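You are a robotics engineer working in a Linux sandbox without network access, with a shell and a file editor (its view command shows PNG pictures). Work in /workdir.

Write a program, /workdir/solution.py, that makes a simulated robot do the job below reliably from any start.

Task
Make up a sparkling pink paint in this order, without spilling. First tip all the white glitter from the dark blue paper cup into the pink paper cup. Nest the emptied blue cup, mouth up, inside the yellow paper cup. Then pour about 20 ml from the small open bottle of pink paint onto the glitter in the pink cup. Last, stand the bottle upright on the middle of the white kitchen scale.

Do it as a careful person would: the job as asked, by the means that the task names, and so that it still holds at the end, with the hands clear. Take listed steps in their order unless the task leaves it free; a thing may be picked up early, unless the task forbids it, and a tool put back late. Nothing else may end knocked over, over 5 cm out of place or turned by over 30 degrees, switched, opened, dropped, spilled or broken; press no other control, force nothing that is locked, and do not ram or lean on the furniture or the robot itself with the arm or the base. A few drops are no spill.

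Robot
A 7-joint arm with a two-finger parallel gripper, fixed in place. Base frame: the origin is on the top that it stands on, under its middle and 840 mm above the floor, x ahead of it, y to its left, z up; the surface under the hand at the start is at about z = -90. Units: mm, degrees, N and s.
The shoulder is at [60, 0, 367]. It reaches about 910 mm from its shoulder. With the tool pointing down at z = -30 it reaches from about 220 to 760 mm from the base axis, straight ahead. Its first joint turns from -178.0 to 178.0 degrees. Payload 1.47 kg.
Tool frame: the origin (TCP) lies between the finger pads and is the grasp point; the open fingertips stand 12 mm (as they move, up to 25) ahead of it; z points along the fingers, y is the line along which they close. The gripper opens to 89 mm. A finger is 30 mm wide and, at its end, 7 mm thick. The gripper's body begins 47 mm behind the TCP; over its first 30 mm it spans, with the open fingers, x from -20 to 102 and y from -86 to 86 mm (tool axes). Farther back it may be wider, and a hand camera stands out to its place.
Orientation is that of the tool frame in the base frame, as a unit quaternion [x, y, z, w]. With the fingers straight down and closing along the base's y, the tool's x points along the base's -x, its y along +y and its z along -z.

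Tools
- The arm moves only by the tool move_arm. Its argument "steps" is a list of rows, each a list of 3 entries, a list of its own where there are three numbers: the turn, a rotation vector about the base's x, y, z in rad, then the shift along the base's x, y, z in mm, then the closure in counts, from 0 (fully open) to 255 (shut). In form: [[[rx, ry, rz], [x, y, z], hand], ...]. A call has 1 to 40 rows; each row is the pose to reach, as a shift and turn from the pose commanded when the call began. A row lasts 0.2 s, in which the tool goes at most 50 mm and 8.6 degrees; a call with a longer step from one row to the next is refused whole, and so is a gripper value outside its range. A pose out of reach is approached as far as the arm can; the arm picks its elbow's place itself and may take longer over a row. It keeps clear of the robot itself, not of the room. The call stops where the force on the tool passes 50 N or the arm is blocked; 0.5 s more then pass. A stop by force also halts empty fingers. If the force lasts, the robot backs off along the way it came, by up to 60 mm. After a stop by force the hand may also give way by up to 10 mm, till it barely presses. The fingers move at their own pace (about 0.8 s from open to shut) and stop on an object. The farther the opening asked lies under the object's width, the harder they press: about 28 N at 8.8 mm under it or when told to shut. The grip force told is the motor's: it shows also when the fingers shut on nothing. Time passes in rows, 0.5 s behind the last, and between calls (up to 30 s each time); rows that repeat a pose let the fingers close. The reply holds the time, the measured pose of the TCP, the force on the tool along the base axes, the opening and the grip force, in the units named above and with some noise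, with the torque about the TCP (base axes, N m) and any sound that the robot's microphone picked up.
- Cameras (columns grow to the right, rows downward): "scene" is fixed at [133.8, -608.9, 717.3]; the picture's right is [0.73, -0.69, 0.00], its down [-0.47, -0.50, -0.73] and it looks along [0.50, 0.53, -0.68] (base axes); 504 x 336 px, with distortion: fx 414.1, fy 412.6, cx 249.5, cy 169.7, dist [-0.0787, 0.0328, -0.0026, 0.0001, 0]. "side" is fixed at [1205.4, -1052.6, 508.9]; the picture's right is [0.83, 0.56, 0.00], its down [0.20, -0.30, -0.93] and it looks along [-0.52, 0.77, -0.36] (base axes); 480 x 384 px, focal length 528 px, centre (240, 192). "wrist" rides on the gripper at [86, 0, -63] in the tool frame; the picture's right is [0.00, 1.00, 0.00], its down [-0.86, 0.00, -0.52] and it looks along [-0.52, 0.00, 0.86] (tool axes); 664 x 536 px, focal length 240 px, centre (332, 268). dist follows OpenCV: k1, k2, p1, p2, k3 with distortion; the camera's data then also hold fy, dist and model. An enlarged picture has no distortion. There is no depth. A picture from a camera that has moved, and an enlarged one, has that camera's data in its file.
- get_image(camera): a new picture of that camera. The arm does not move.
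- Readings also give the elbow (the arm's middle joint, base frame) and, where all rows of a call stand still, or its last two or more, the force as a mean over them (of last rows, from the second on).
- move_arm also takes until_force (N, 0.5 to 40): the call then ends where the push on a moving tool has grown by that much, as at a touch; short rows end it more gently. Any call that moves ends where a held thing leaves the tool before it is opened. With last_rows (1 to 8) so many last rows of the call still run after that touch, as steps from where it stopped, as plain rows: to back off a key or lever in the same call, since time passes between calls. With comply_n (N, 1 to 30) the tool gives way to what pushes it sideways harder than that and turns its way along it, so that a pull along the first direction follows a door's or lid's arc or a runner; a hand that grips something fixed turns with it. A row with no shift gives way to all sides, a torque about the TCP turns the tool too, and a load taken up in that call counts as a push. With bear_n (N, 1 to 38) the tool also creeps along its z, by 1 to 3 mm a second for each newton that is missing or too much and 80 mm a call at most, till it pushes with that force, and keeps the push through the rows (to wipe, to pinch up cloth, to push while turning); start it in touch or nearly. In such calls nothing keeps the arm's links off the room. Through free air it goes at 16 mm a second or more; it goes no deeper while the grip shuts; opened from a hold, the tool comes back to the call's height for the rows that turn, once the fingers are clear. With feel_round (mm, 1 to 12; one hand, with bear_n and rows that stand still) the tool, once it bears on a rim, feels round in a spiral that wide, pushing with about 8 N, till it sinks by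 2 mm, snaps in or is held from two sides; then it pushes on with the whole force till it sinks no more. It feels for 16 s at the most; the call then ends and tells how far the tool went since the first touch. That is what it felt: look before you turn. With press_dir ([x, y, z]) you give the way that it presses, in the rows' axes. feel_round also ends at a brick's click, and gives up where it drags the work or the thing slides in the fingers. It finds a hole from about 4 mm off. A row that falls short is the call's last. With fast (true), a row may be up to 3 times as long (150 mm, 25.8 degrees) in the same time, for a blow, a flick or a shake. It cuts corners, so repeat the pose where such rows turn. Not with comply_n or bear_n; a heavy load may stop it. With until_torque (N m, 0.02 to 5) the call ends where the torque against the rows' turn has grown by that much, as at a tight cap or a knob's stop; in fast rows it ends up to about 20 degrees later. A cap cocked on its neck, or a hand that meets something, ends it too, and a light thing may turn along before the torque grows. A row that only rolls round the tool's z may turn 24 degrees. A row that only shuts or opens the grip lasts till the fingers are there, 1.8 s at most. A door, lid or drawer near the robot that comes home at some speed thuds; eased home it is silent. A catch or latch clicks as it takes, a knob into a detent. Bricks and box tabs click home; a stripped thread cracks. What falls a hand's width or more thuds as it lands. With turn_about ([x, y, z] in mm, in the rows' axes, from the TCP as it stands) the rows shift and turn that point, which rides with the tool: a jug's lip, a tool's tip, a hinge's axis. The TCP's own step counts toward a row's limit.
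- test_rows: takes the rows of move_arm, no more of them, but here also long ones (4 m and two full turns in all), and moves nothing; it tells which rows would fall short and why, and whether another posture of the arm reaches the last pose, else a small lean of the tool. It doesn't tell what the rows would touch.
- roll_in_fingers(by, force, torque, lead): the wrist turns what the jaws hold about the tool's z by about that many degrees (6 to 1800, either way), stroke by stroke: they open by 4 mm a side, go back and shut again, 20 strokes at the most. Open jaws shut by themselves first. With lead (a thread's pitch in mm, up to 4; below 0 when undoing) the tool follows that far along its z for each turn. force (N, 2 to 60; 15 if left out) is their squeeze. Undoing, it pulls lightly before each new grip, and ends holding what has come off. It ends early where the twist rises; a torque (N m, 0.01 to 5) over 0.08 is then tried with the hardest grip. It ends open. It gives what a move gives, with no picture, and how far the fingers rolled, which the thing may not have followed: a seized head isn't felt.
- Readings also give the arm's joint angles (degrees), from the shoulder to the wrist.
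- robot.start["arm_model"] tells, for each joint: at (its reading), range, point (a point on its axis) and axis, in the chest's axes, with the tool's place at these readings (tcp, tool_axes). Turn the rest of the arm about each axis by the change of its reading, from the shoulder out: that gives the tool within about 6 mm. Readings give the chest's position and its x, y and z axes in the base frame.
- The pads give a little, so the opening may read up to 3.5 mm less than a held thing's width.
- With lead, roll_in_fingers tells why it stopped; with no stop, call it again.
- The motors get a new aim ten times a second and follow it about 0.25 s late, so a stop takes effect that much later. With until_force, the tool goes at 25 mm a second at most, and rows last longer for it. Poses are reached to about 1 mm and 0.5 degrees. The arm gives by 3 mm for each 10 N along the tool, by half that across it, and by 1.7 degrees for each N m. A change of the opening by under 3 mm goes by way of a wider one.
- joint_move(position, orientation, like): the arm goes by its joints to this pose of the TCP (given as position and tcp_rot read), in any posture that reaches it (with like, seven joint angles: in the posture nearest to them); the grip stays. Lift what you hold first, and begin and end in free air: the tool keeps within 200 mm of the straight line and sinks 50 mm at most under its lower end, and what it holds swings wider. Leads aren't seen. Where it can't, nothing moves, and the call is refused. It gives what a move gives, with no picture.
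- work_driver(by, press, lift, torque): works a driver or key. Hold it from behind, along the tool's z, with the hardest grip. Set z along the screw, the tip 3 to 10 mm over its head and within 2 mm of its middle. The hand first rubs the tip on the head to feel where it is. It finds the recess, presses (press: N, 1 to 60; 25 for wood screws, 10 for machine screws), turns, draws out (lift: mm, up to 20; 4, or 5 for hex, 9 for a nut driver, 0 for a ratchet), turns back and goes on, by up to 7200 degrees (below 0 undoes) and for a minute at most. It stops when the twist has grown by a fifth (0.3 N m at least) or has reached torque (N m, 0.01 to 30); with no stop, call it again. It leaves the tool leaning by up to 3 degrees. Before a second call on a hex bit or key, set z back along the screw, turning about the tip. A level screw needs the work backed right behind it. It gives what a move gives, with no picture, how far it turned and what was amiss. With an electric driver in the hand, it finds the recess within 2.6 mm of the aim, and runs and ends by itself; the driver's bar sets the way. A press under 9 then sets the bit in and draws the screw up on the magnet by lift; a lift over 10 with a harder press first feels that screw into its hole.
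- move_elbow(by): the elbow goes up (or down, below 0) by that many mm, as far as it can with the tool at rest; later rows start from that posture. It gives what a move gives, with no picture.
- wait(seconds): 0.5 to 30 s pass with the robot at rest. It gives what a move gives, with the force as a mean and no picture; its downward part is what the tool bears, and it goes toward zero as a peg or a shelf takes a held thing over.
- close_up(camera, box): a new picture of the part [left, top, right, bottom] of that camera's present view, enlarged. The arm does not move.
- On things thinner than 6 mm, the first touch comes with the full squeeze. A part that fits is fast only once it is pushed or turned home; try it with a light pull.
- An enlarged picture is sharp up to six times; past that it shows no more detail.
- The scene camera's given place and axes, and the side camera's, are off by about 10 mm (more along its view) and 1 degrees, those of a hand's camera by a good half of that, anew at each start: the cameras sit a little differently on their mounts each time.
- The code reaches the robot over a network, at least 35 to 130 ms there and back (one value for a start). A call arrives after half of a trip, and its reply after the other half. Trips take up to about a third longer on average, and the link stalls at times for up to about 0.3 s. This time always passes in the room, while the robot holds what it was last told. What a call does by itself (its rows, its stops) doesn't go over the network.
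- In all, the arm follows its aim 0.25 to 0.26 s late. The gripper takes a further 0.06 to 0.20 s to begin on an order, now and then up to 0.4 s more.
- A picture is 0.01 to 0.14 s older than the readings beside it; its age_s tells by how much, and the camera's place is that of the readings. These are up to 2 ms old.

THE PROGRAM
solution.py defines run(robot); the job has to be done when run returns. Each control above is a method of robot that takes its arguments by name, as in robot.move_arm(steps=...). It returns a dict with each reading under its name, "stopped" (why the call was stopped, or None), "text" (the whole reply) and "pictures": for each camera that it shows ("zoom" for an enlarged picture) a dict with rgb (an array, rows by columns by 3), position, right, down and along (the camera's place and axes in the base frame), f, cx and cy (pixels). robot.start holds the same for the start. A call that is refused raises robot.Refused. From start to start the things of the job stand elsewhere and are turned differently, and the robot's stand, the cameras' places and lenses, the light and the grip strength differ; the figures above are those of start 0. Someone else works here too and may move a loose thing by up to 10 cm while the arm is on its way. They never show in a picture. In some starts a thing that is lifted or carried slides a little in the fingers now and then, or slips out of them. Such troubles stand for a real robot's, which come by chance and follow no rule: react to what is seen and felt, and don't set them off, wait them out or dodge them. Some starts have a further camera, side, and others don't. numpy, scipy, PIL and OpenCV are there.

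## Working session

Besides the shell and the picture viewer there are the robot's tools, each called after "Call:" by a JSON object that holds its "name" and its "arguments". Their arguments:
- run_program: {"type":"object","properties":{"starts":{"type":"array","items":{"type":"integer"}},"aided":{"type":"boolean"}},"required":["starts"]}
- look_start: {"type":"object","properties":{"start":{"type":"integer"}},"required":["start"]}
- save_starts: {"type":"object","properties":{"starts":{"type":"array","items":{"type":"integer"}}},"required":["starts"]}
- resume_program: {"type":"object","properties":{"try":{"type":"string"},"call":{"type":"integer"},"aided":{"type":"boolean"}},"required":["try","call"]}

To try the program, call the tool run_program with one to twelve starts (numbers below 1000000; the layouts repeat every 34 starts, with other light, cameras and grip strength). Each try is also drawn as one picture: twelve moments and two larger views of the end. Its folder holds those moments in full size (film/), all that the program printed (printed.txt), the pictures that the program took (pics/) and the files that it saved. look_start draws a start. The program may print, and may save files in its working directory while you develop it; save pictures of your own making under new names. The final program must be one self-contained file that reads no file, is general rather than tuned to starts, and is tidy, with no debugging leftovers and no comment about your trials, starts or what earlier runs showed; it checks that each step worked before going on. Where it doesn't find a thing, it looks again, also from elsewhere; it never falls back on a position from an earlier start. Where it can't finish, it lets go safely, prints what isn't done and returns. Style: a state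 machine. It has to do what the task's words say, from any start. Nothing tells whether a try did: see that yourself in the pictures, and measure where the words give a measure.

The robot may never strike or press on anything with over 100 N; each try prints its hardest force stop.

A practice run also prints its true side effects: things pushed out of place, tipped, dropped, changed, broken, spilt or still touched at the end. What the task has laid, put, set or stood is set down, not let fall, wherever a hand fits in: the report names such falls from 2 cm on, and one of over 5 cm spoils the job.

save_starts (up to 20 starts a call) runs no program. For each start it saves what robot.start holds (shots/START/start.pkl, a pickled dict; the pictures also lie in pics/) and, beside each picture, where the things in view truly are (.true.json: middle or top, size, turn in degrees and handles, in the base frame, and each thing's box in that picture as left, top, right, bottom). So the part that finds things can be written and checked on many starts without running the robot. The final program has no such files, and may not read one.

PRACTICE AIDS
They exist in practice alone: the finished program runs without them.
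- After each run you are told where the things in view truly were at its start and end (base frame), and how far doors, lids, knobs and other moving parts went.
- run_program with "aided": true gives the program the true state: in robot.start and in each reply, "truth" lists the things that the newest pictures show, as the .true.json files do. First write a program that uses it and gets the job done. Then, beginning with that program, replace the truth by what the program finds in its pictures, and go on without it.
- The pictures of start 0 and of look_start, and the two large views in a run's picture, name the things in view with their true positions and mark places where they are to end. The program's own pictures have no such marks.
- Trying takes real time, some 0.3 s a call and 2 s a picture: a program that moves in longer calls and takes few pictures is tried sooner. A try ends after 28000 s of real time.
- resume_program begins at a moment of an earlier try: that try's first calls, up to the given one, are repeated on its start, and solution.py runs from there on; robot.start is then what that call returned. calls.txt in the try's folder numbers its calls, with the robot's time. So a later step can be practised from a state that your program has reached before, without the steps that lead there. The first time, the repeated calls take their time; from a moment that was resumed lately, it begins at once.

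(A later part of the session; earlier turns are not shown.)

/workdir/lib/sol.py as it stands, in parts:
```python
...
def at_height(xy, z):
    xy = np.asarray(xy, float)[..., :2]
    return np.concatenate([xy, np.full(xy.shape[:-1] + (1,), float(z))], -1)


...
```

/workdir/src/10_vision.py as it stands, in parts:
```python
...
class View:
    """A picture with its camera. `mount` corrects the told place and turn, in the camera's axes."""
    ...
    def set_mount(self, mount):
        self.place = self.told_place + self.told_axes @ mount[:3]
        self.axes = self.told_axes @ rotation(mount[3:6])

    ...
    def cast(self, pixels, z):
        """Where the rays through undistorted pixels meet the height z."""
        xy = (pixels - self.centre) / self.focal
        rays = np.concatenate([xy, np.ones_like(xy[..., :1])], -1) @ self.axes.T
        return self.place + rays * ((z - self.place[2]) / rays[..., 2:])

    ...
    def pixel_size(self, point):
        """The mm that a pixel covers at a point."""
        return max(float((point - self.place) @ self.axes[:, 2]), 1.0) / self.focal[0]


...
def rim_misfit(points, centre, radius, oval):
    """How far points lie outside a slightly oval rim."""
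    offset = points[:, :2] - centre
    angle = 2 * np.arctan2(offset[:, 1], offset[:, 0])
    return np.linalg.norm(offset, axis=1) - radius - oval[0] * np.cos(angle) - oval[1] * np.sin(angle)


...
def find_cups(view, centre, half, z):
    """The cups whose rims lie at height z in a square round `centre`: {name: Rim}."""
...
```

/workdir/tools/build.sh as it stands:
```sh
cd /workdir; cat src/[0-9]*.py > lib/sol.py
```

```bash
cd /workdir; cat lib/dev.py; cat tools/t_vis.py; cat tools/sheet.py; cat solution.py
```

```text
import numpy as np, math, pickle
from scipy.spatial.transform import Rotation as Ro
from PIL import Image
np.set_printoptions(precision=2,suppress=True,linewidth=200)
Z=np.array([0,0,1.])
def unit(v): v=np.asarray(v,float); return v/np.linalg.norm(v)
def rot(v): return Ro.from_rotvec(v).as_matrix()
def rv(R): return Ro.from_matrix(R).as_rotvec()
def tool(az,pitch,roll=0):
    "az: heading (deg), pitch below the horizontal; camera on top"
    a,p=math.radians(az),math.radians(pitch)
    z=np.array([math.cos(a)*math.cos(p),math.sin(a)*math.cos(p),-math.sin(p)])
    x=np.array([math.cos(a)*math.sin(p),math.sin(a)*math.sin(p),math.cos(p)])
    R=np.column_stack([x,np.cross(z,x),z])
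    return R@rot([0,0,math.radians(roll)])
class Bot:
    def __init__(s,robot):
        s.r=robot; s.last=robot.start; s.hand=0; s.n=0
        s.p=np.array(robot.start['position']); s.R=Ro.from_quat(robot.start['tcp_rot']).as_matrix()
        if robot.start['grip_width']<85: s.hand=255
    def meas(s): return np.array(s.last['position']),Ro.from_quat(s.last['tcp_rot']).as_matrix()
    def say(s,tag=''):
        r=s.last; p,R=s.meas()
        print(f"{tag:12s} t={r['t']} p={r['position']} err={np.round(p-s.p,1)} aerr={np.degrees(np.linalg.norm(rv(R@s.R.T))):.1f} F={r['wrist_force']} w={r['grip_width']} gf={r['grasp_force']} q={r['joint angles']} {r['stopped'] or ''} {r.get('sound','')}")
    def poses(s,poses,hand=None,**kw):
        if hand is not None: s.hand=hand
        for i in range(0,len(poses),40):
            ch=poses[i:i+40]
            rows=[[rv(R@s.R.T).tolist(),(p-s.p).tolist(),int(s.hand)] for p,R in ch]
            s.last=s.r.move_arm(steps=rows,**kw)
            if s.last['stopped']:
                s.p,s.R=s.meas(); print('STOP',s.last['stopped']); break
            s.p,s.R=ch[-1]
        return s.last
    def go(s,p,R=None,v=30,w=6,hand=None,**kw):
        p=np.array(p,float); R=s.R if R is None else R
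        d=rv(R@s.R.T); n=max(1,int(np.ceil(max(np.linalg.norm(p-s.p)/v,np.degrees(np.linalg.norm(d))/w))))
        return s.poses([(s.p+(p-s.p)*k/n,rot(d*k/n)@s.R) for k in range(1,n+1)],hand,**kw)
    def grip(s,h,n=1): return s.poses([(s.p,s.R)]*n,h)
    def jm(s,p,R,like=None):
        kw={} if like is None else {'like':list(map(float,like))}
        s.last=s.r.joint_move(position=list(map(float,p)),orientation=Ro.from_matrix(R).as_quat().tolist(),**kw); s.p=np.array(p,float); s.R=R
    def wait(s,t): s.last=s.r.wait(seconds=t); return s.last
    def pic(s,cam,name=None):
        r=s.r.get_image(camera=cam); p=r['pictures'][cam]
        if name: Image.fromarray(p['rgb']).save(name+'.png'); pickle.dump((p,s.last),open(name+'.pkl','wb'))
        s.truth=r.get('truth'); return p
    def zoom(s,cam,pt,mm,name):
        c=s.r.start['pictures'].get(cam) or CAMS[cam]
        if cam=='wrist':
            p,R=s.meas(); c=dict(position=p+R@[86,0,-63],right=R@[0,1,0],down=R@[-.856,0,-.517],along=R@[-.517,0,.856],f=240.4,cx=332,cy=268); W,H=664,536
        else: H,W=c['rgb'].shape[:2]
        d=np.array(pt)-c['position']; z=d@c['along']; u=c['cx']+c['f']*(d@c['right'])/z; v=c['cy']+c['f']*(d@c['down'])/z; h=mm*c['f']/z
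        box=[int(max(0,u-h*W/H)),int(max(0,v-h)),int(min(W,u+h*W/H)),int(min(H,v+h))]
        try: r=s.r.close_up(camera=cam,box=box)
        except s.r.Refused as e: print('refused',e); return
        p=r['pictures']['zoom']; Image.fromarray(p['rgb']).save(name+'.png'); pickle.dump((p,s.last),open(name+'.pkl','wb')); s.truth=r.get('truth'); return p
    def things(s):
        for t in s.last.get('truth') or s.truth or []:
            if t['name'] in('paper cup','paint bottle'): print('      ',{k:v for k,v in t.items() if k not in('size','box')})
def pour_pose(R0,lip_t,d_t,phi,heading,lip_target,back=0):
    """R0: tool rotation with the vessel upright; lip_t, d_t: lip point and pour direction in tool axes"""
    d=R0@d_t; R=rot(np.cross(Z,d)*math.radians(phi))@R0
    yaw=math.radians(heading)-math.atan2(R[1,2],R[0,2]); Y=rot(Z*yaw); R=Y@R; d=Y@d
    return np.array(lip_target)-d*back-R@lip_t,R,d
class Kin:
    def __init__(s,start):
        m=start['arm_model']; s.q0=np.radians(m['at']); c=np.array([0,0,367.])
        s.pt=np.array(m['point'])+c; s.ax=np.array([unit(a) for a in m['axis']]); s.tcp=np.array(m['tcp'])+c; s.Rt=np.array(m['tool_axes']).T; s.lim=np.radians(m['range'])
    def fk(s,q):
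        R=np.eye(3); t=np.zeros(3); P=[];A=[]
        for i in range(7):
            P.append(R@s.pt[i]+t); A.append(R@s.ax[i])
            Q=rot(s.ax[i]*(q[i]-s.q0[i])); t=t+R@(s.pt[i]-Q@s.pt[i]); R=R@Q
        return R@s.tcp+t,R@s.Rt,np.array(P),np.array(A)
    def step(s,q,p,R,W=np.ones(7),it=10):
        q=q.copy()
        for _ in range(it):
            p0,R0,P,A=s.fk(q); e=np.r_[(p-p0)/1000,rv(R@R0.T)*.3]
            if np.linalg.norm(e)<1e-5: break
            J=np.vstack([np.cross(A,p0-P).T/1000,A.T*.3])
            q+=W*(J.T@np.linalg.solve((J*W)@J.T+1e-6*np.eye(6),e))
        return q
import sys,time; sys.path.insert(0,'/workdir/lib')
import pickle, numpy as np, sol as S
np.set_printoptions(precision=1,suppress=True,linewidth=200)
for s in [0,1,2,3,4,5,7,8,9,10,11,13]:
    data,sp=pickle.load(open(f'runs/008_start{s}/data.pkl','rb'))
    T=data[1][3]; tr=dict(zip(S.CUPS,[np.array(t['centre'][:2]) for t in T if t['name']=='paper cup'])); tr['bottle']=[np.array(t['centre'][:2]) for t in T if t['name']=='paint bottle'][0]
    pan=[t for t in T if 'top' in t][0]; tr['scale']=np.array(pan['top'][:2])-18*S.level(pan['yaw']+90)[:2]
    c=np.mean(list(tr.values()),0); rims=[]; t0=time.time(); out=[]
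    for tag,p,last,_ in data[:4]:
        v=S.View(p); f=S.find_cups(v,c,480,-20.); rims+=list(f.items()); out.append(''.join(k[0] for k in f)+''.join('!' for k in f if np.linalg.norm(f[k].centre-tr[k])>30))
    mount,tz,n=S.calibrate(rims,-90.)
    print(s,out,'mount',mount[:3],np.degrees(mount[3:]),'tz %.1f'%tz,n,'%.1fs'%(time.time()-t0))
    line='     '
    for tag,p,last,_ in data[4:]:
        v=S.View(p,mount)
        if tag in S.CUPS: r=S.find_cups(v,tr[tag],60,tz+S.RIM_HEIGHT).get(tag); line+=f' {tag} {r.centre-tr[tag]} r={r.radius:.2f} sh={r.share:.2f}' if r else f' {tag} NONE'
        elif tag=='bottle': pl,m=S.fit_bottle(v,tr[tag]+5,tz); line+=f' bottle {pl-tr[tag]} {m:.2f}'
        else: r=S.find_scale(v,tr[tag],50,tz+18); line+=f' scale {r-[*tr[tag],pan["yaw"]] if r is not None else None}'
    print(line); line='     '
    for tag,p,last,_ in data[1:4]:
        v=S.View(p,mount); b=S.find_bottle(v,c,480,tz); r=S.find_scale(v,c,400,tz+18); t=S.find_table(v,c,tz)
        line+=f" | b {None if b is None else b-tr['bottle']} s {None if r is None else r-[*tr['scale'],pan['yaw']]} t {t and np.array([t.heading-pan['yaw'],t.near,t.left,t.right]).round().astype(int)}"
    print(line)
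import sys,glob
from PIL import Image, ImageDraw
out,cols,w=sys.argv[1],int(sys.argv[2]),int(sys.argv[3]); fs=sys.argv[4:]
ims=[Image.open(f).convert('RGB') for f in fs]
h=int(max(i.height*w/i.width for i in ims))
M=Image.new('RGB',(w*cols,h*((len(ims)+cols-1)//cols)))
for k,(f,im) in enumerate(zip(fs,ims)):
    im=im.resize((w,int(im.height*w/im.width)),Image.LANCZOS); ImageDraw.Draw(im).text((3,3),f.split('/')[-1][:-4],fill=(255,255,0)); M.paste(im,((k%cols)*w,(k//cols)*h))
M.save(out)
import sys; sys.path.insert(0,'/workdir/lib')
from dev import *
def run(robot):
    b=Bot(robot); data=[]
    T=robot.start['truth']
    def where(T): return [np.array(t['centre']) for t in T if t['name'] in('paper cup','paint bottle')]
    th=where(T); pan=[np.array(t['top']) for t in T if t['name']=='kitchen scale pan'][0]
    def snap(tag):
        p=b.pic('wrist'); b.wait(0.5); data.append((tag,p,b.last,b.last['truth'])); print(tag,b.last['t'],b.last['position'],[w[:2].tolist() for w in where(b.last['truth'])],[t['top'] for t in b.last['truth'] if 'top' in t])
    data.append(('start',robot.start['pictures']['wrist'],{k:v for k,v in robot.start.items() if k!='pictures'},T))
    c=np.mean(th+[pan],0); az=np.degrees(np.arctan2(c[1],c[0]-60))
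    def pol(r,a,z): return np.array([60+r*np.cos(np.radians(a)),r*np.sin(np.radians(a)),z])
    b.jm(pol(480,az,300),tool(az,70),like=[az,0,0,100,0,50,0]); snap('survey')
    b.go(pol(470,az-12,200),tool(az+20,55),v=45,w=8); snap('right')
    b.go(pol(470,az+5,200),tool(az-30,70),v=45,w=8); snap('left')
    for name,t in zip(['blue','pink','yellow','bottle','scale'],th+[pan]):
        a=np.degrees(np.arctan2(t[1],t[0]-60)); 
        R=tool(a+(20 if name=='yellow' else 0),50 if name!='scale' else 70)
        b.go(np.r_[t[:2],-20]-R[:,2]*130,R,v=45,w=8); snap(name)
    pickle.dump((data,robot.start['pictures']),open('data.pkl','wb'))
```

View /workdir/start0/pics/000_scene.png

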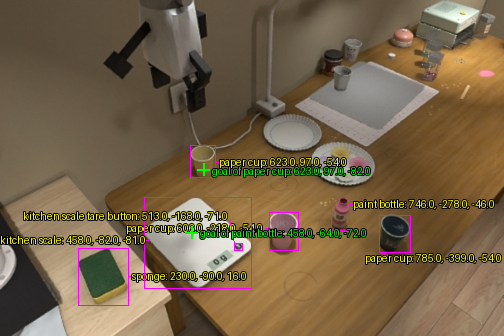

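```bash
cd /workdir; sh tools/build.sh; python tools/t_vis.py 2>&1 | grep -v "^    {"; ls runs/006_start6 runs/007_start6 runs/005_start6; cat shots/0/pics/*scene*.true.json 2>/dev/null | head -c 2500
```

```text
0 ['ybp', 'ybp', 'ybp', 'yp'] mount [ -9.8  -1.3 -10.1] [ 0.5  0.6 -0.5] tz -90.2 8 1.1s
      blue [0.4 0.6] r=31.11 sh=1.00 pink [0.2 0.7] r=31.04 sh=0.88 yellow [0.3 1.1] r=31.14 sh=0.86 bottle [0.9 0.2] 0.95 scale [0.2 1.3 0.1]
      | b [0.8 0.3] s [-0.2  0.4  0.1] t [   1  350  202 -522] | b [1.5 0.9] s [-0.4  0.4  0.1] t [   0  546  210 -510] | b [1.  0.2] s [-0.1  0.5  0. ] t [   1  350  198 -518]
1 ['pyb', 'byp', 'ybp', 'ybp'] mount [ 1.6 -3.8  2.3] [-0.1  0.3  0.4] tz -93.3 9 1.1s
      blue [ 0.9 -2.1] r=31.27 sh=1.00 pink [ 1.  -1.2] r=31.31 sh=0.93 yellow [ 1.8 -0.3] r=31.30 sh=0.90 bottle [ 0.2 -2.6] 0.95 scale [  1.2   0.3 359.9]
      | b [-1.4 -0.9] s [  1.4  -0.6 359.9] t [   0  494  314 -406] | b [-1.1  0.4] s [  1.1  -0.7 359.8] t [   0  310  314 -406] | b [-3.1 -0.9] s [  0.8  -0.9 360. ] t [   1  306  302 -414]
2 ['byp', 'bpy', 'pyb', 'bpy'] mount [-7.1 -1.3  6.9] [ 0.4  0.2 -1.3] tz -99.3 9 1.0s
      blue [ 7.7 -2.3] r=31.59 sh=0.99 pink [9.1 0.3] r=31.67 sh=0.85 yellow [7.5 3.1] r=31.60 sh=0.86 bottle [ 8.3 -4.1] 0.95 scale [ 4.4 -0.1  1.2]
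      | b [ 8.3 -3.3] s [ 4.3 -3.6  1.2] t [   2  354  238 -482] | b [ 8.  -2.2] s [ 4.  -2.9  0.9] t [   1  358  246 -470] | b [ 8.6 -3.9] s [ 3.9 -3.9  1.4] t [   2  354  238 -478]
3 ['pyb', 'byp', 'ybp', 'byp'] mount [-2.  -2.3  3.8] [ 0.2 -0.1 -0.1] tz -91.2 9 1.1s
      blue [-0.4  0.7] r=31.14 sh=0.92 pink [0.2 0.7] r=31.24 sh=0.86 yellow [-0.3  0.9] r=31.30 sh=0.89 bottle [0.2 0.6] 0.95 scale [-0.7  0.3  0. ]
      | b [ 1.  -0.4] s [-0.4  0.   0. ] t [  -1  310  270 -454] | b [1.  0.4] s None t [   0  306  258 -466] | b [ 1.  -0.4] s [-0.4  0.3 -0. ] t [   0  306  258 -462]
4 ['byp', 'byp', 'byp', 'by'] mount [  2.1   3.6 -23.6] [-0.2 -0.5 -0.7] tz -91.6 8 1.1s
      blue [-0.7 -0.1] r=31.11 sh=0.99 pink [-0.   0.6] r=31.19 sh=0.86 yellow [-0.2  0.7] r=31.23 sh=0.88 bottle [ 0.1 -0.8] 0.94 scale [-0.6  0.4  0. ]
      | b [-1.4 -1.2] s [-0.3  0.3  0.2] t [   1  302  206 -514] | b None s [-0.5  0.2  0. ] t [   1  302  206 -514] | b [-1.6 -2.1] s [-0.1  0.3  0. ] t [   1  306  202 -514]
5 ['by', 'byp', 'byp', 'byp'] mount [ 0.4 -3.7 -6.4] [ 0.5 -0.1 -0.6] tz -90.8 8 1.1s
      blue [ 1.  -0.5] r=31.19 sh=1.00 pink [ 1.2 -0.2] r=31.16 sh=0.88 yellow [ 1.1 -0. ] r=31.14 sh=0.88 bottle [ 1.8 -0.7] 0.95 scale [ 1.3 -0.2  0.2]
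      | b [ 3.2 -0. ] s [ 1.3 -0.9  0.2] t [   0  310  210 -510] | b [4.6 0.3] s None t [   0  306  206 -510] | b [ 3.4 -0. ] s [ 1.5 -0.5  0.2] t [   0  310  210 -510]
7 ['yp', 'ypb', 'ypb', 'yp'] mount [ 4.7  1.5 -0.3] [-0.2 -0.1 -0.4] tz -88.9 7 0.9s
      blue [0.7 0.6] r=31.05 sh=0.71 pink [0.5 0.7] r=31.14 sh=0.88 yellow [0.5 0.9] r=31.17 sh=0.89 bottle [ 1.  -0.1] 0.95 scale [0.7 0.4 0.1]
      | b [ 0.1 -1.2] s [1.2 0.3 0.2] t [   1  302  206 -514] | b None s [ 0.8  0.2 -0. ] t [   1  306  202 -514] | b [-0.5 -1.8] s [1.1 0.2 0.2] t [   1  306  202 -510]
8 ['ypb', 'bp', 'ybp', 'ybp'] mount [ 3.6  0.1 -4.1] [-0.1 -0.1 -0.6] tz -90.6 8 0.9s
      blue [ 1.3 -0.3] r=31.17 sh=1.00 pink [ 1.  -0.1] r=31.25 sh=0.86 yellow [1.3 0.3] r=31.24 sh=0.93 bottle [ 1.5 -1.3] 0.94 scale [ 1.  -0.1  0.3]
      | b [ 0.9 -2.8] s [ 0.7 -1.1  0.5] t [   1  298  198 -522] | b None s [ 0.5 -1.1  0.3] t [   0  306  202 -510] | b [ 0.6 -3.1] s [ 0.7 -1.   0.4] t [   1  302  198 -518]
9 ['ypb', 'ybp', 'ybp', 'py'] mount [  2.2  -1.5 -12.3] [-0.   0.2  0.3] tz -93.9 8 0.9s
      blue [ 1.9 -2.3] r=31.41 sh=0.90 pink [ 2.  -0.8] r=31.55 sh=0.86 yellow [2.4 0.3] r=31.51 sh=1.00 bottle [ 2.7 -2.4] 0.95 scale [ 1.4 -1.5 -0.2]
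      | b [ 0.1 -2.9] s [  1.8  -0.4 359.8] t [   0  354  218 -510] | b [ 0.1 -4.8] s [  1.9  -1.2 359.6] t [   0  358  214 -510] | b [-1.1 -5.5] s [  1.4  -1.3 359.8] t [   1  354  198 -518]
10 ['pyb', 'ybp', 'ybp', 'byp'] mount [ 3.7 -6.9  7.4] [ 0.3  0.3 -0.2] tz -94.4 9 0.8s
      blue [ 2.8 -0.6] r=31.19 sh=1.00 pink [ 3.1 -1.4] r=31.25 sh=0.90 yellow [3.1 1.4] r=31.42 sh=1.00 bottle [ 3.9 -2. ] 0.94 scale [1.9 0.  0.3]
      | b [ 4.2 -2.2] s [ 2.2 -1.4  0.3] t [   1  354  206 -522] | b [ 4.  -1.7] s [ 1.9 -1.1  0.1] t [   0  358  210 -506] | b None s [ 2.  -1.3  0.4] t [   1  358  202 -518]
11 ['bp', 'ybp', 'ypb', 'yp'] mount [ 3.1 -5.3  2.5] [-0.6 -0.1 -0.3] tz -88.3 7 0.9s
      blue [-0.1  0.7] r=31.12 sh=1.00 pink [0.1 0.9] r=31.16 sh=0.89 yellow [-1.2  0.5] r=31.15 sh=1.00 bottle [0.7 1.4] 0.95 scale [ 0.7  0.7 -0.1]
      | b [1.5 0.2] s [ 0.3  0.9 -0.1] t [   0  354  254 -462] | b [1.8 0.6] s [ 0.4  0.4 -0.1] t [   0  354  254 -462] | b None s None t [   0  358  254 -462]
13 ['ypb', 'byp', 'bpy', 'py'] mount [ -1.6  11.3 -12.1] [ 0.4 -0.4  0.1] tz -90.2 8 1.0s
      blue [-0.5  1. ] r=31.13 sh=0.99 pink [-1.6  1.2] r=31.11 sh=0.83 yellow [-0.8  0.9] r=31.14 sh=0.83 bottle [-0.7  1.9] 0.95 scale [-0.9  0.6  0. ]
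      | b [0.3 1.2] s [-0.6  0.3  0. ] t [   1  354  202 -514] | b [0.  1.6] s None t [   1  354  202 -514] | b None s [-0.8  0.3  0. ] t [   1  542  202 -514]
runs/005_start6:
a0.pkl
a0.png
a1.pkl
a1.png
a2.pkl
a2.png
a3.pkl
a3.png
a4.pkl
a4.png
a5.pkl
a5.png
a6.pkl
a6.png
a7.pkl
a7.png
calls.txt
film
film.png
n0.pkl
n0.png
n1.pkl
n1.png
pics
printed.txt
s060.pkl
s060.png
s080.pkl
s080.png
s090.pkl
s090.png
s100.pkl
s100.png
s110.pkl
s110.png
s120.pkl
s120.png
s130.pkl
s130.png
solution.py
w060.pkl
w060.png
w080.pkl
w080.png
w090.pkl
w090.png
w100.pkl
w100.png
w110.pkl
w110.png
w120.pkl
w120.png
w130.pkl
w130.png

runs/006_start6:
a0.pkl
a0.png
a1.pkl
a1.png
a2.pkl
a2.png
a3.pkl
a3.png
a4.pkl
a4.png
a5.pkl
a5.png
a6.pkl
a6.png
c045.pkl
c045.png
c055.pkl
c055.png
c060.pkl
c060.png
c065.pkl
c065.png
c070.pkl
c070.png
c075.pkl
c075.png
c080.pkl
c080.png
c085.pkl
c085.png
c090.pkl
c090.png
calls.txt
film
film.png
pics
printed.txt
s045.pkl
s045.png
s055.pkl
s055.png
s060.pkl
s060.png
s065.pkl
s065.png
s070.pkl
s070.png
s075.pkl
s075.png
s080.pkl
s080.png
s085.pkl
s085.png
s090.pkl
s090.png
solution.py
w045.pkl
w045.png
w055.pkl
w055.png
w060.pkl
w060.png
w065.pkl
w065.png
w070.pkl
w070.png
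w075.pkl
w075.png
w080.pkl
w080.png
w085.pkl
w085.png
w090.pkl
w090.png

runs/007_start6:
a0.pkl
a0.png
a1.pkl
a1.png
a6.pkl
a6.png
a7.pkl
a7.png
calls.txt
film
film.png
geo_blue.pkl
geo_blue.png
geo_bot.pkl
geo_bot.png
n0.pkl
n0.png
n1.pkl
n1.png
n2.pkl
n2.png
n3.pkl
n3.png
pics
printed.txt
solution.py
{"time_s": 0.0, "things": [{"name": "paper cup", "centre": [785.0, -399.0, -54.0], "size": [61.0, 61.0, 71.0], "yaw": -55.0, "tilt": 0, "foot_top_z": [-90.0, -19.0], "box": [379, 215, 410, 252]}, {"name": "paper cup", "centre": [606.0, -218.0, -54.0], "size": [61.0, 61.0, 71.0], "yaw": 152.0, "tilt": 0, "foot_top_z": [-90.0, -19.0], "box": [269, 212, 298, 250]}, {"name": "paper cup", "centre": [623.0, 97.0, -54.0], "size": [61.0, 61.0, 71.0], "yaw": 125.0, "tilt": 0, "foot_top_z": [-90.0, -19.0], "box": [190, 145, 215, 177]}, {"name": "paint bottle", "centre": [746.0, -278.0, -46.0], "size": [34.0, 34.0, 88.0], "yaw": 176.0, "tilt": 0, "foot_top_z": [-90.0, -2.0], "box": [331, 197, 349, 230]}, {"name": "kitchen scale pan", "top": [458.0, -64.0, -72.0], "size": [146.0, 140.0], "yaw": 0.0}, {"name": "sponge", "centre": [230.0, -90.0, 16.0], "corners": [[208.0, -41.0, 3.0], [193.0, -129.0, 3.0], [252.0, -139.0, 17.0], [267.0, -51.0, 29.0]], "top_z": 32.0, "box": [78, 248, 128, 305]}, {"name": "kitchen scale", "centre": [458.0, -82.0, -81.0], "size": [170.0, 220.0, 18.0], "yaw": 0.0, "tilt": 0, "foot_top_z": [-90.0, -72.0], "box": [144, 197, 251, 288]}, {"name": "kitchen scale tare button", "centre": [513.0, -168.0, -71.0], "handles": [[513.0, -168.0, -69.0]], "moves": "slides", "axis": [0.0, 0.0, -1.0], "now": -0.0, "shut_open": [0.0, 2.0], "box": [234, 243, 242, 250]}]}
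```

```bash
cd /workdir; python tools/sheet.py view/s.png 3 600 runs/007_start6/a7.png runs/007_start6/geo_bot.png runs/007_start6/geo_blue.png runs/006_start6/a6.png runs/007_start6/a0.png runs/006_start6/a1.png; cat runs/007_start6/solution.py; cat runs/006_start6/solution.py
```

```text
import sys; sys.path.insert(0,'/workdir/lib')
from dev import *
def run(robot):
    b=Bot(robot)
    T=robot.start['truth']; cups=[np.array(t['centre']) for t in T if t['name']=='paper cup']; blue,pink,yel=cups
    def th(i=0):
        b.wait(0.5); t=[t for t in b.last['truth'] if t['name']=='paper cup']; print('     ',[(x['centre'],x['tilt']) for x in t])
    az=np.degrees(np.arctan2(blue[1],blue[0]-60))
    b.jm([blue[0],blue[1],150],tool(az,90),like=[az,0,0,100,0,70,0]); b.say('over')
    b.zoom('side',blue,45,'geo_blue'); b.zoom('side',[609,-305,-46],55,'geo_bot')
    R=tool(az,45); g=np.array([blue[0],blue[1],-25.])
    b.go(g-R[:,2]*90,R); b.go(g,v=15); b.say('at')
    b.grip(72,3); b.say('h72')
    b.last=robot.move_arm(steps=[[[0,0,0],[0,0,0],h] for h in (82,92,102,112)]); b.hand=112; b.say('h112')
    for i in range(3): b.wait(0.5); b.say('wait')
    b.go(g+[0,0,110],v=15); b.say('lift'); b.pic('wrist','a0'); th()
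    b.go([yel[0],yel[1],85],tool(15,45)); b.say('oy'); b.pic('wrist','a1'); th()
    b.go([yel[0],yel[1],25]); b.say('oy')
    b.go([yel[0],yel[1],-20],v=3,until_force=2); b.say('touch'); b.zoom('side',b.p,70,'n0'); th()
    b.grip(40,3); b.zoom('side',b.p,70,'n1');th()
    b.wait(5); th()
    b.go(b.p+[0,0,80]); th()
    b.go([yel[0],yel[1],50],tool(15,90),hand=90); b.say('above'); th()
    for f in (2,4,8):
        b.go([yel[0],yel[1],-10],v=2,until_force=f); b.say('push'); print(b.wait(2)['mean force']); th()
    b.zoom('side',b.p,70,'n2')
    b.go(b.p+[0,0,80]); th(); b.zoom('side',yel,70,'n3')
    b.go([pink[0]-60,pink[1],30],tool(0,59),hand=0); b.pic('wrist','a6'); b.zoom('wrist',pink,50,'a7')
import sys; sys.path.insert(0,'/workdir/lib')
from dev import *
def run(robot):
    b=Bot(robot)
    T=robot.start['truth']; cups=[np.array(t['centre']) for t in T if t['name']=='paper cup']; blue,pink,yel=cups
    bot=[np.array(t['centre']) for t in T if t['name']=='paint bottle'][0]
    pan=[np.array(t['top']) for t in T if t['name']=='kitchen scale pan'][0]
    az=np.degrees(np.arctan2(bot[1],bot[0]-60))
    b.jm([bot[0],bot[1],150],tool(az,90),like=[az,0,0,100,0,70,0]); b.say('over')
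    R=tool(az,40); g=np.array([bot[0],bot[1],-42.])
    b.go(g-R[:,2]*90,R); b.say('pre'); b.pic('wrist','a0')
    b.go(g,v=15); b.say('at'); b.zoom('side',bot,60,'a1')
    for h in [140,160,170,180,200]:
        b.grip(h,5); b.say(f'h{h}')
    b.pic('wrist','a2')
    b.go(g+[0,0,130],v=15); b.say('lift'); b.things()
    print('weight',b.wait(30)['mean force'],b.wait(30)['mean force'])
    psi=-50; d=np.array([np.cos(np.radians(az+psi)),np.sin(np.radians(az+psi)),0]); d_t=R.T@d; lip_t=R.T@(d*9+Z*40)
    def P(phi): 
        h=np.interp(phi,[0,45,70,90,130],[110,70,38,22,15])
        return pour_pose(R,lip_t,d_t,phi,0,[pink[0],pink[1],-19+h],8)[:2]
    b.go(*P(0)); b.say('p0'); b.pic('wrist','a3')
    cur=0
    for phi in [45,55,60,65,70,75,80,85,90]:
        b.poses([P(x) for x in np.linspace(cur,phi,int((phi-cur)/2.5)+1)[1:]]); cur=phi; b.say(f'phi{phi}')
        b.pic('wrist',f'w{phi:03d}'); b.zoom('side',pink+[0,0,30],70,f's{phi:03d}')
        print('weight',b.wait(30)['mean force']); b.zoom('scene',pink+[0,0,0],50,f'c{phi:03d}')
    b.things()
    b.poses([P(x) for x in np.linspace(cur,0,30)[1:]]); b.say('back'); b.pic('wrist','a4')
    print('weight',b.wait(30)['mean force'],b.wait(30)['mean force'])
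    b.go([pink[0]-90,pink[1],90],tool(0,40)); b.pic('wrist','a5'); b.zoom('wrist',pink,50,'a6')
```

View /workdir/view/s.png

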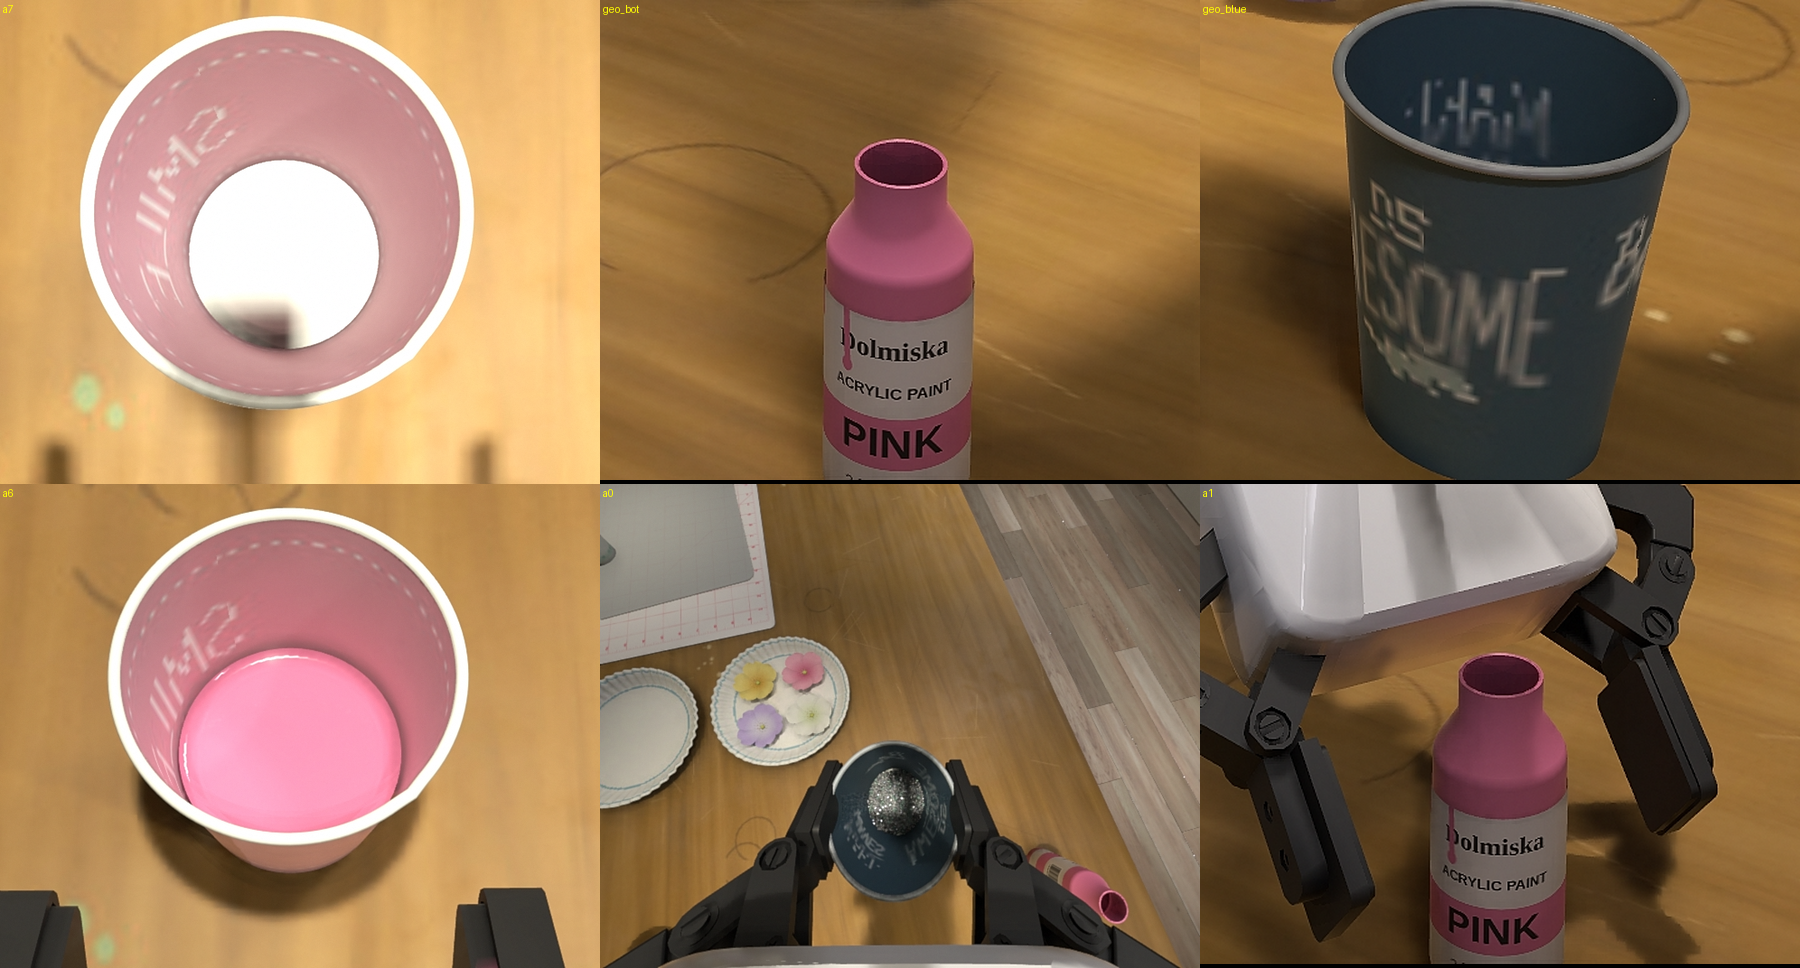

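```bash
cd /workdir; sed -i '/print("   ", dict(zip(names/d' src/10_vision.py; sh tools/build.sh
cat > tools/t_cal2.py <<'EOF'
import sys,time; sys.path.insert(0,'/workdir/lib')
import pickle, numpy as np, sol as S
from scipy.optimize import least_squares
np.set_printoptions(precision=1,suppress=True,linewidth=220)
def cal(rims,sz,free_r=False,wpow=1):
    prior=np.array([7,7,14,.015,.015,.015,sz,0.1 if free_r else 1e-3]); names=sorted({n for n,_ in rims})
    def mis(v):
        for n,r in rims:
            r.view.set_mount(v); c=v[8:].reshape(-1,4)[names.index(n)]
            size=r.view.pixel_size(S.at_height(r.centre,-20))
            yield S.rim_misfit(r.view.cast(r.pixels,-90+v[6]+S.RIM_HEIGHT),c[:2],S.RIM_RADIUS+v[7],c[2:])/size**wpow
    st=np.concatenate([np.zeros(8)]+[[*dict(rims)[n].centre,0,0] for n in names])
    f=least_squares(lambda v:np.concatenate([*mis(v),v[:8]/prior]),st,x_scale=np.r_[prior,[5.]*(4*len(names))]).x
    return f,names
for s in [0,1,2,3,4,5,7,8,9,10,11,13]:
    data,sp=pickle.load(open(f'runs/008_start{s}/data.pkl','rb'))
    T=data[1][3]; tr=dict(zip(S.CUPS,[np.array(t['centre'][:2]) for t in T if t['name']=='paper cup']))
    c=np.mean(list(tr.values()),0); R=[]
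    for tag,p,last,_ in data:
        v=S.View(p); R.append(list(S.find_cups(v,c,480,-20.).items()))
    for lab,idx,sz in (('4 views',range(4),4),('4 tight',range(4),.5),('all',range(9),4),('all tight',range(9),.5)):
        f,names=cal(sum([R[i] for i in idx],[]),sz)
        print(s,f'{lab:10s}',f[:3],np.degrees(f[3:6]),'dz %.1f'%f[6],np.concatenate([f[8:].reshape(-1,4)[k,:2]-tr[n] for k,n in enumerate(names)]))
EOF
python tools/t_cal2.py; python -c "
import pickle; s=pickle.load(open('shots/0/start.pkl','rb'))
print({k:v for k,v in s.items() if k not in('pictures','text')})"
```

```text
0 4 views    [ -9.7  -1.2 -10.2] [ 0.5  0.6 -0.5] dz -0.1 [ 0.   1.2 -0.   0.9 -0.3  1. ]
0 4 tight    [ -9.7  -1.2 -10.2] [ 0.5  0.6 -0.5] dz -0.0 [-0.   1.2 -0.1  0.9 -0.3  1. ]
0 all        [-10.   -0.5  -9.8] [ 0.6  0.6 -0.4] dz -0.8 [ 0.1  0.7 -0.1  0.9  0.1  1.3]
0 all tight  [-10.   -0.5 -10. ] [ 0.6  0.6 -0.4] dz -0.5 [-0.   0.7 -0.1  0.9  0.1  1.2]
1 4 views    [ 1.8 -3.8  2.1] [-0.1  0.3  0.4] dz -2.9 [ 0.5 -0.6  0.2 -0.8  0.7 -1.2]
1 4 tight    [ 2.5 -3.6 -1. ] [-0.2  0.2  0.6] dz -0.3 [-0.5 -0.2 -0.7 -1.3  0.7 -2.1]
1 all        [ 1.7 -2.1  0.6] [-0.   0.3  0.2] dz -0.7 [ 0.2 -0.2  0.2  0.1 -0.4  0. ]
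1 all tight  [ 1.8 -2.1  0.3] [-0.   0.3  0.2] dz -0.4 [ 0.2 -0.2  0.1  0.1 -0.5 -0. ]
2 4 views    [-6.2 -1.4  3.8] [ 0.3  0.1 -1.1] dz -7.1 [6.5 0.4 4.1 2.5 2.6 0.2]
2 4 tight    [-3.2 -1.  -4. ] [-0.1 -0.3 -0.5] dz -1.0 [ 3.8 -2.2  3.6 -0.7  2.4 -0.6]
2 all        [-3.8  3.7 -1. ] [ 0.5 -0.4 -0.2] dz 0.2 [ 1.3 -0.8  1.6 -0.4  1.1 -0.3]
2 all tight  [-3.8  3.8 -0.9] [ 0.5 -0.4 -0.2] dz 0.1 [ 1.3 -0.8  1.6 -0.4  1.1 -0.3]
3 4 views    [-2.  -2.3  3.7] [ 0.2 -0.1 -0.1] dz -1.1 [-0.3  0.4  0.2  0.3 -0.1  0.2]
3 4 tight    [-1.8 -2.2  3. ] [ 0.2 -0.2  0. ] dz -0.1 [-0.2  0.2  0.1 -0.   0.2  0.3]
3 all        [-1.5 -1.6  3.4] [ 0.3 -0.2 -0.1] dz -0.3 [-0.5  0.3 -0.2  0.1 -0.2  0.1]
3 all tight  [-1.5 -1.6  3.4] [ 0.3 -0.2 -0.1] dz -0.2 [-0.5  0.2 -0.2  0.1 -0.2  0.1]
4 4 views    [  1.9   3.8 -23. ] [-0.2 -0.5 -0.6] dz -1.8 [-0.7  0.4 -0.6  0.4 -0.4  0.6]
4 4 tight    [  2.2   4.1 -24.8] [-0.3 -0.6 -0.4] dz -0.2 [-1.5  0.5 -0.5  0.5  0.1  0.7]
4 all        [  2.7   4.7 -24.5] [-0.1 -0.6 -0.5] dz -0.8 [-1.3  0.1 -0.6  0.7 -0.1  1.4]
4 all tight  [  2.7   4.5 -25. ] [-0.2 -0.6 -0.6] dz -0.3 [-1.4  0.1 -0.7  0.7 -0.2  1.4]
5 4 views    [ 0.3 -3.7 -6.7] [ 0.5 -0.1 -0.6] dz -0.4 [ 1.8 -0.2  0.9  0.1  1.4  0.4]
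5 4 tight    [ 0.3 -3.6 -7.1] [ 0.5 -0.1 -0.6] dz -0.0 [ 1.7 -0.3  0.9 -0.   1.4  0.3]
5 all        [ 0.2 -3.9 -7.1] [ 0.5 -0.1 -0.4] dz 0.3 [ 1.3 -0.3  1.1 -0.3  1.1 -0.2]
5 all tight  [ 0.2 -3.9 -7. ] [ 0.5 -0.1 -0.4] dz 0.2 [ 1.3 -0.3  1.1 -0.3  1.1 -0.2]
7 4 views    [ 4.6  1.6 -0. ] [-0.1 -0.1 -0.4] dz 0.9 [1.1 0.7 0.8 0.8 0.5 0.8]
7 4 tight    [4.2 1.6 0.9] [-0.1 -0.  -0.4] dz 0.2 [1.2 0.9 1.  0.9 0.6 0.7]
7 all        [4.7 1.4 0.1] [-0.2 -0.1 -0.4] dz 1.0 [0.9 0.8 0.6 0.8 0.4 0.8]
7 all tight  [4.6 1.5 0.6] [-0.1 -0.1 -0.4] dz 0.6 [1.  0.8 0.7 0.8 0.5 0.8]
8 4 views    [ 3.6  0.1 -4.1] [-0.1 -0.1 -0.6] dz -0.4 [ 1.9 -0.1  0.6  0.2 -0.6 -0.3]
8 4 tight    [ 3.6  0.2 -4.6] [-0.1 -0.1 -0.5] dz -0.0 [ 1.6 -0.1  0.6  0.2 -0.3 -0.1]
8 all        [ 3.8  0.3 -4.7] [-0.2 -0.2 -0.3] dz 0.8 [ 0.6  0.   0.6 -0.1  0.7 -0.1]
8 all tight  [ 3.7  0.3 -4.4] [-0.1 -0.2 -0.3] dz 0.5 [ 0.7  0.   0.6 -0.   0.7 -0.1]
9 4 views    [  2.1  -1.5 -12.4] [-0.   0.2  0.3] dz -3.7 [ 2.5 -3.4  2.4 -0.8  2.4  0.3]
9 4 tight    [  2.1  -1.2 -15.2] [-0.2  0.1  0.7] dz -0.7 [-0.4 -4.8  2.5 -1.1  4.   1.5]
9 all        [  2.2  -1.5 -13.8] [-0.2  0.2  0.2] dz 0.4 [ 0.7 -1.4  1.  -1.3  1.4 -1.7]
9 all tight  [  2.2  -1.5 -13.7] [-0.2  0.2  0.2] dz 0.3 [ 0.7 -1.5  1.1 -1.3  1.4 -1.6]
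10 4 views    [ 3.9 -6.9  7. ] [ 0.2  0.3 -0.2] dz -4.1 [ 2.   0.4  2.3 -0.3  0.8 -0.6]
10 4 tight    [ 5.3 -6.4  3.2] [0.1 0.1 0.1] dz -0.8 [ 1.5 -1.4  1.  -1.4  1.2 -0.2]
10 all        [ 4.9 -5.2  4.3] [0.3 0.1 0.2] dz -0.6 [ 0.7 -1.3  0.7 -1.1  1.2 -0.5]
10 all tight  [ 5.  -5.2  4. ] [0.2 0.1 0.2] dz -0.4 [ 0.7 -1.3  0.6 -1.1  1.2 -0.5]
11 4 views    [ 3.  -5.3  2.5] [-0.6 -0.1 -0.3] dz 1.7 [0.5 0.6 1.  0.6 0.9 0.7]
11 4 tight    [ 2.6 -5.5  3.7] [-0.6 -0.1 -0.3] dz 0.3 [0.6 1.4 0.6 1.  0.5 0.8]
11 all        [ 4.2 -5.1  3.1] [-0.6 -0.2 -0.4] dz 0.9 [ 0.3  0.3  0.2  0.2 -0.1  0.1]
11 all tight  [ 4.2 -5.1  3.5] [-0.6 -0.2 -0.4] dz 0.5 [ 0.4  0.4  0.2  0.3 -0.2  0.2]
13 4 views    [ -1.6  11.2 -11.8] [ 0.4 -0.4  0.1] dz -0.5 [-0.9  0.5 -0.8  0.5 -0.9  0.5]
13 4 tight    [ -1.5  11.3 -12.2] [ 0.4 -0.4  0.2] dz -0.1 [-0.6  0.2 -0.7  0.4 -0.6  0.5]
13 all        [ -1.3  12.1 -11.3] [ 0.5 -0.4  0.2] dz -0.8 [-0.7  0.7 -0.7  0.6 -0.8  0.8]
13 all tight  [ -1.3  12.1 -11.5] [ 0.5 -0.4  0.2] dz -0.5 [-0.7  0.7 -0.7  0.6 -0.8  0.7]
{'stopped': None, 't': 0.0, 'position': [451.9, -99.9, 342.5], 'tcp_rot': [0.0, 1.0, 0.0, 0.0], 'wrist_force': [-1.0, 0.0, -0.5], 'moment': [0.02, 0.03, 0.01], 'grip_width': 88.6, 'grasp_force': 0.1, 'joint angles': [-48.6, -15.4, 31.5, 127.9, 8.8, 65.6, 158.3], 'elbow': [58.7, 43.2, 660.4], 'chest position': [0.2, 0.0, 367.0], 'chest axes': [[1.0, 0.0, 0.0], [0.0, 1.0, 0.0], [0.0, 0.0, 1.0]], 'arm_model': {'at': [-48.64, -15.4, 31.53, 127.89, 8.77, 65.57, 158.32], 'range': [[-175.0, 175.0], [-116.0, 118.0], [-175.0, 175.0], [-3.0, 181.0], [-175.0, 175.0], [-95.0, 178.0], [-175.0, 175.0]], 'point': [[60.0, 0.0, 0.0], [60.0, 0.0, 0.0], [8.6, 58.4, 282.5], [57.7, 44.1, 294.4], [381.3, -71.8, 222.5], [381.3, -71.8, 222.5], [451.9, -99.9, 125.5]], 'axis':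 [[0.0, 0.0, 1.0], [0.7505, 0.6608, 0.0], [-0.1754, 0.1993, 0.9641], [0.3065, 0.9417, -0.1388], [0.8461, -0.3364, -0.4136], [0.3694, 0.9293, -0.0001], [-0.0001, -0.0001, -1.0]], 'slides': [False, False, False, False, False, False, False], 'tcp': [451.9, -99.9, -24.3], 'tool_axes': [[-1.0, 0.0, 0.0001], [0.0, 1.0, 0.0], [-0.0001, -0.0001, -1.0]]}}
```

```bash
cd /workdir; python tools/sheet.py view/s.png 3 640 runs/006_start6/a3.png runs/006_start6/w055.png runs/006_start6/w090.png runs/005_start6/w060.png runs/005_start6/a5.png start0/pics/000_side.png
```

```text
(no output)
```

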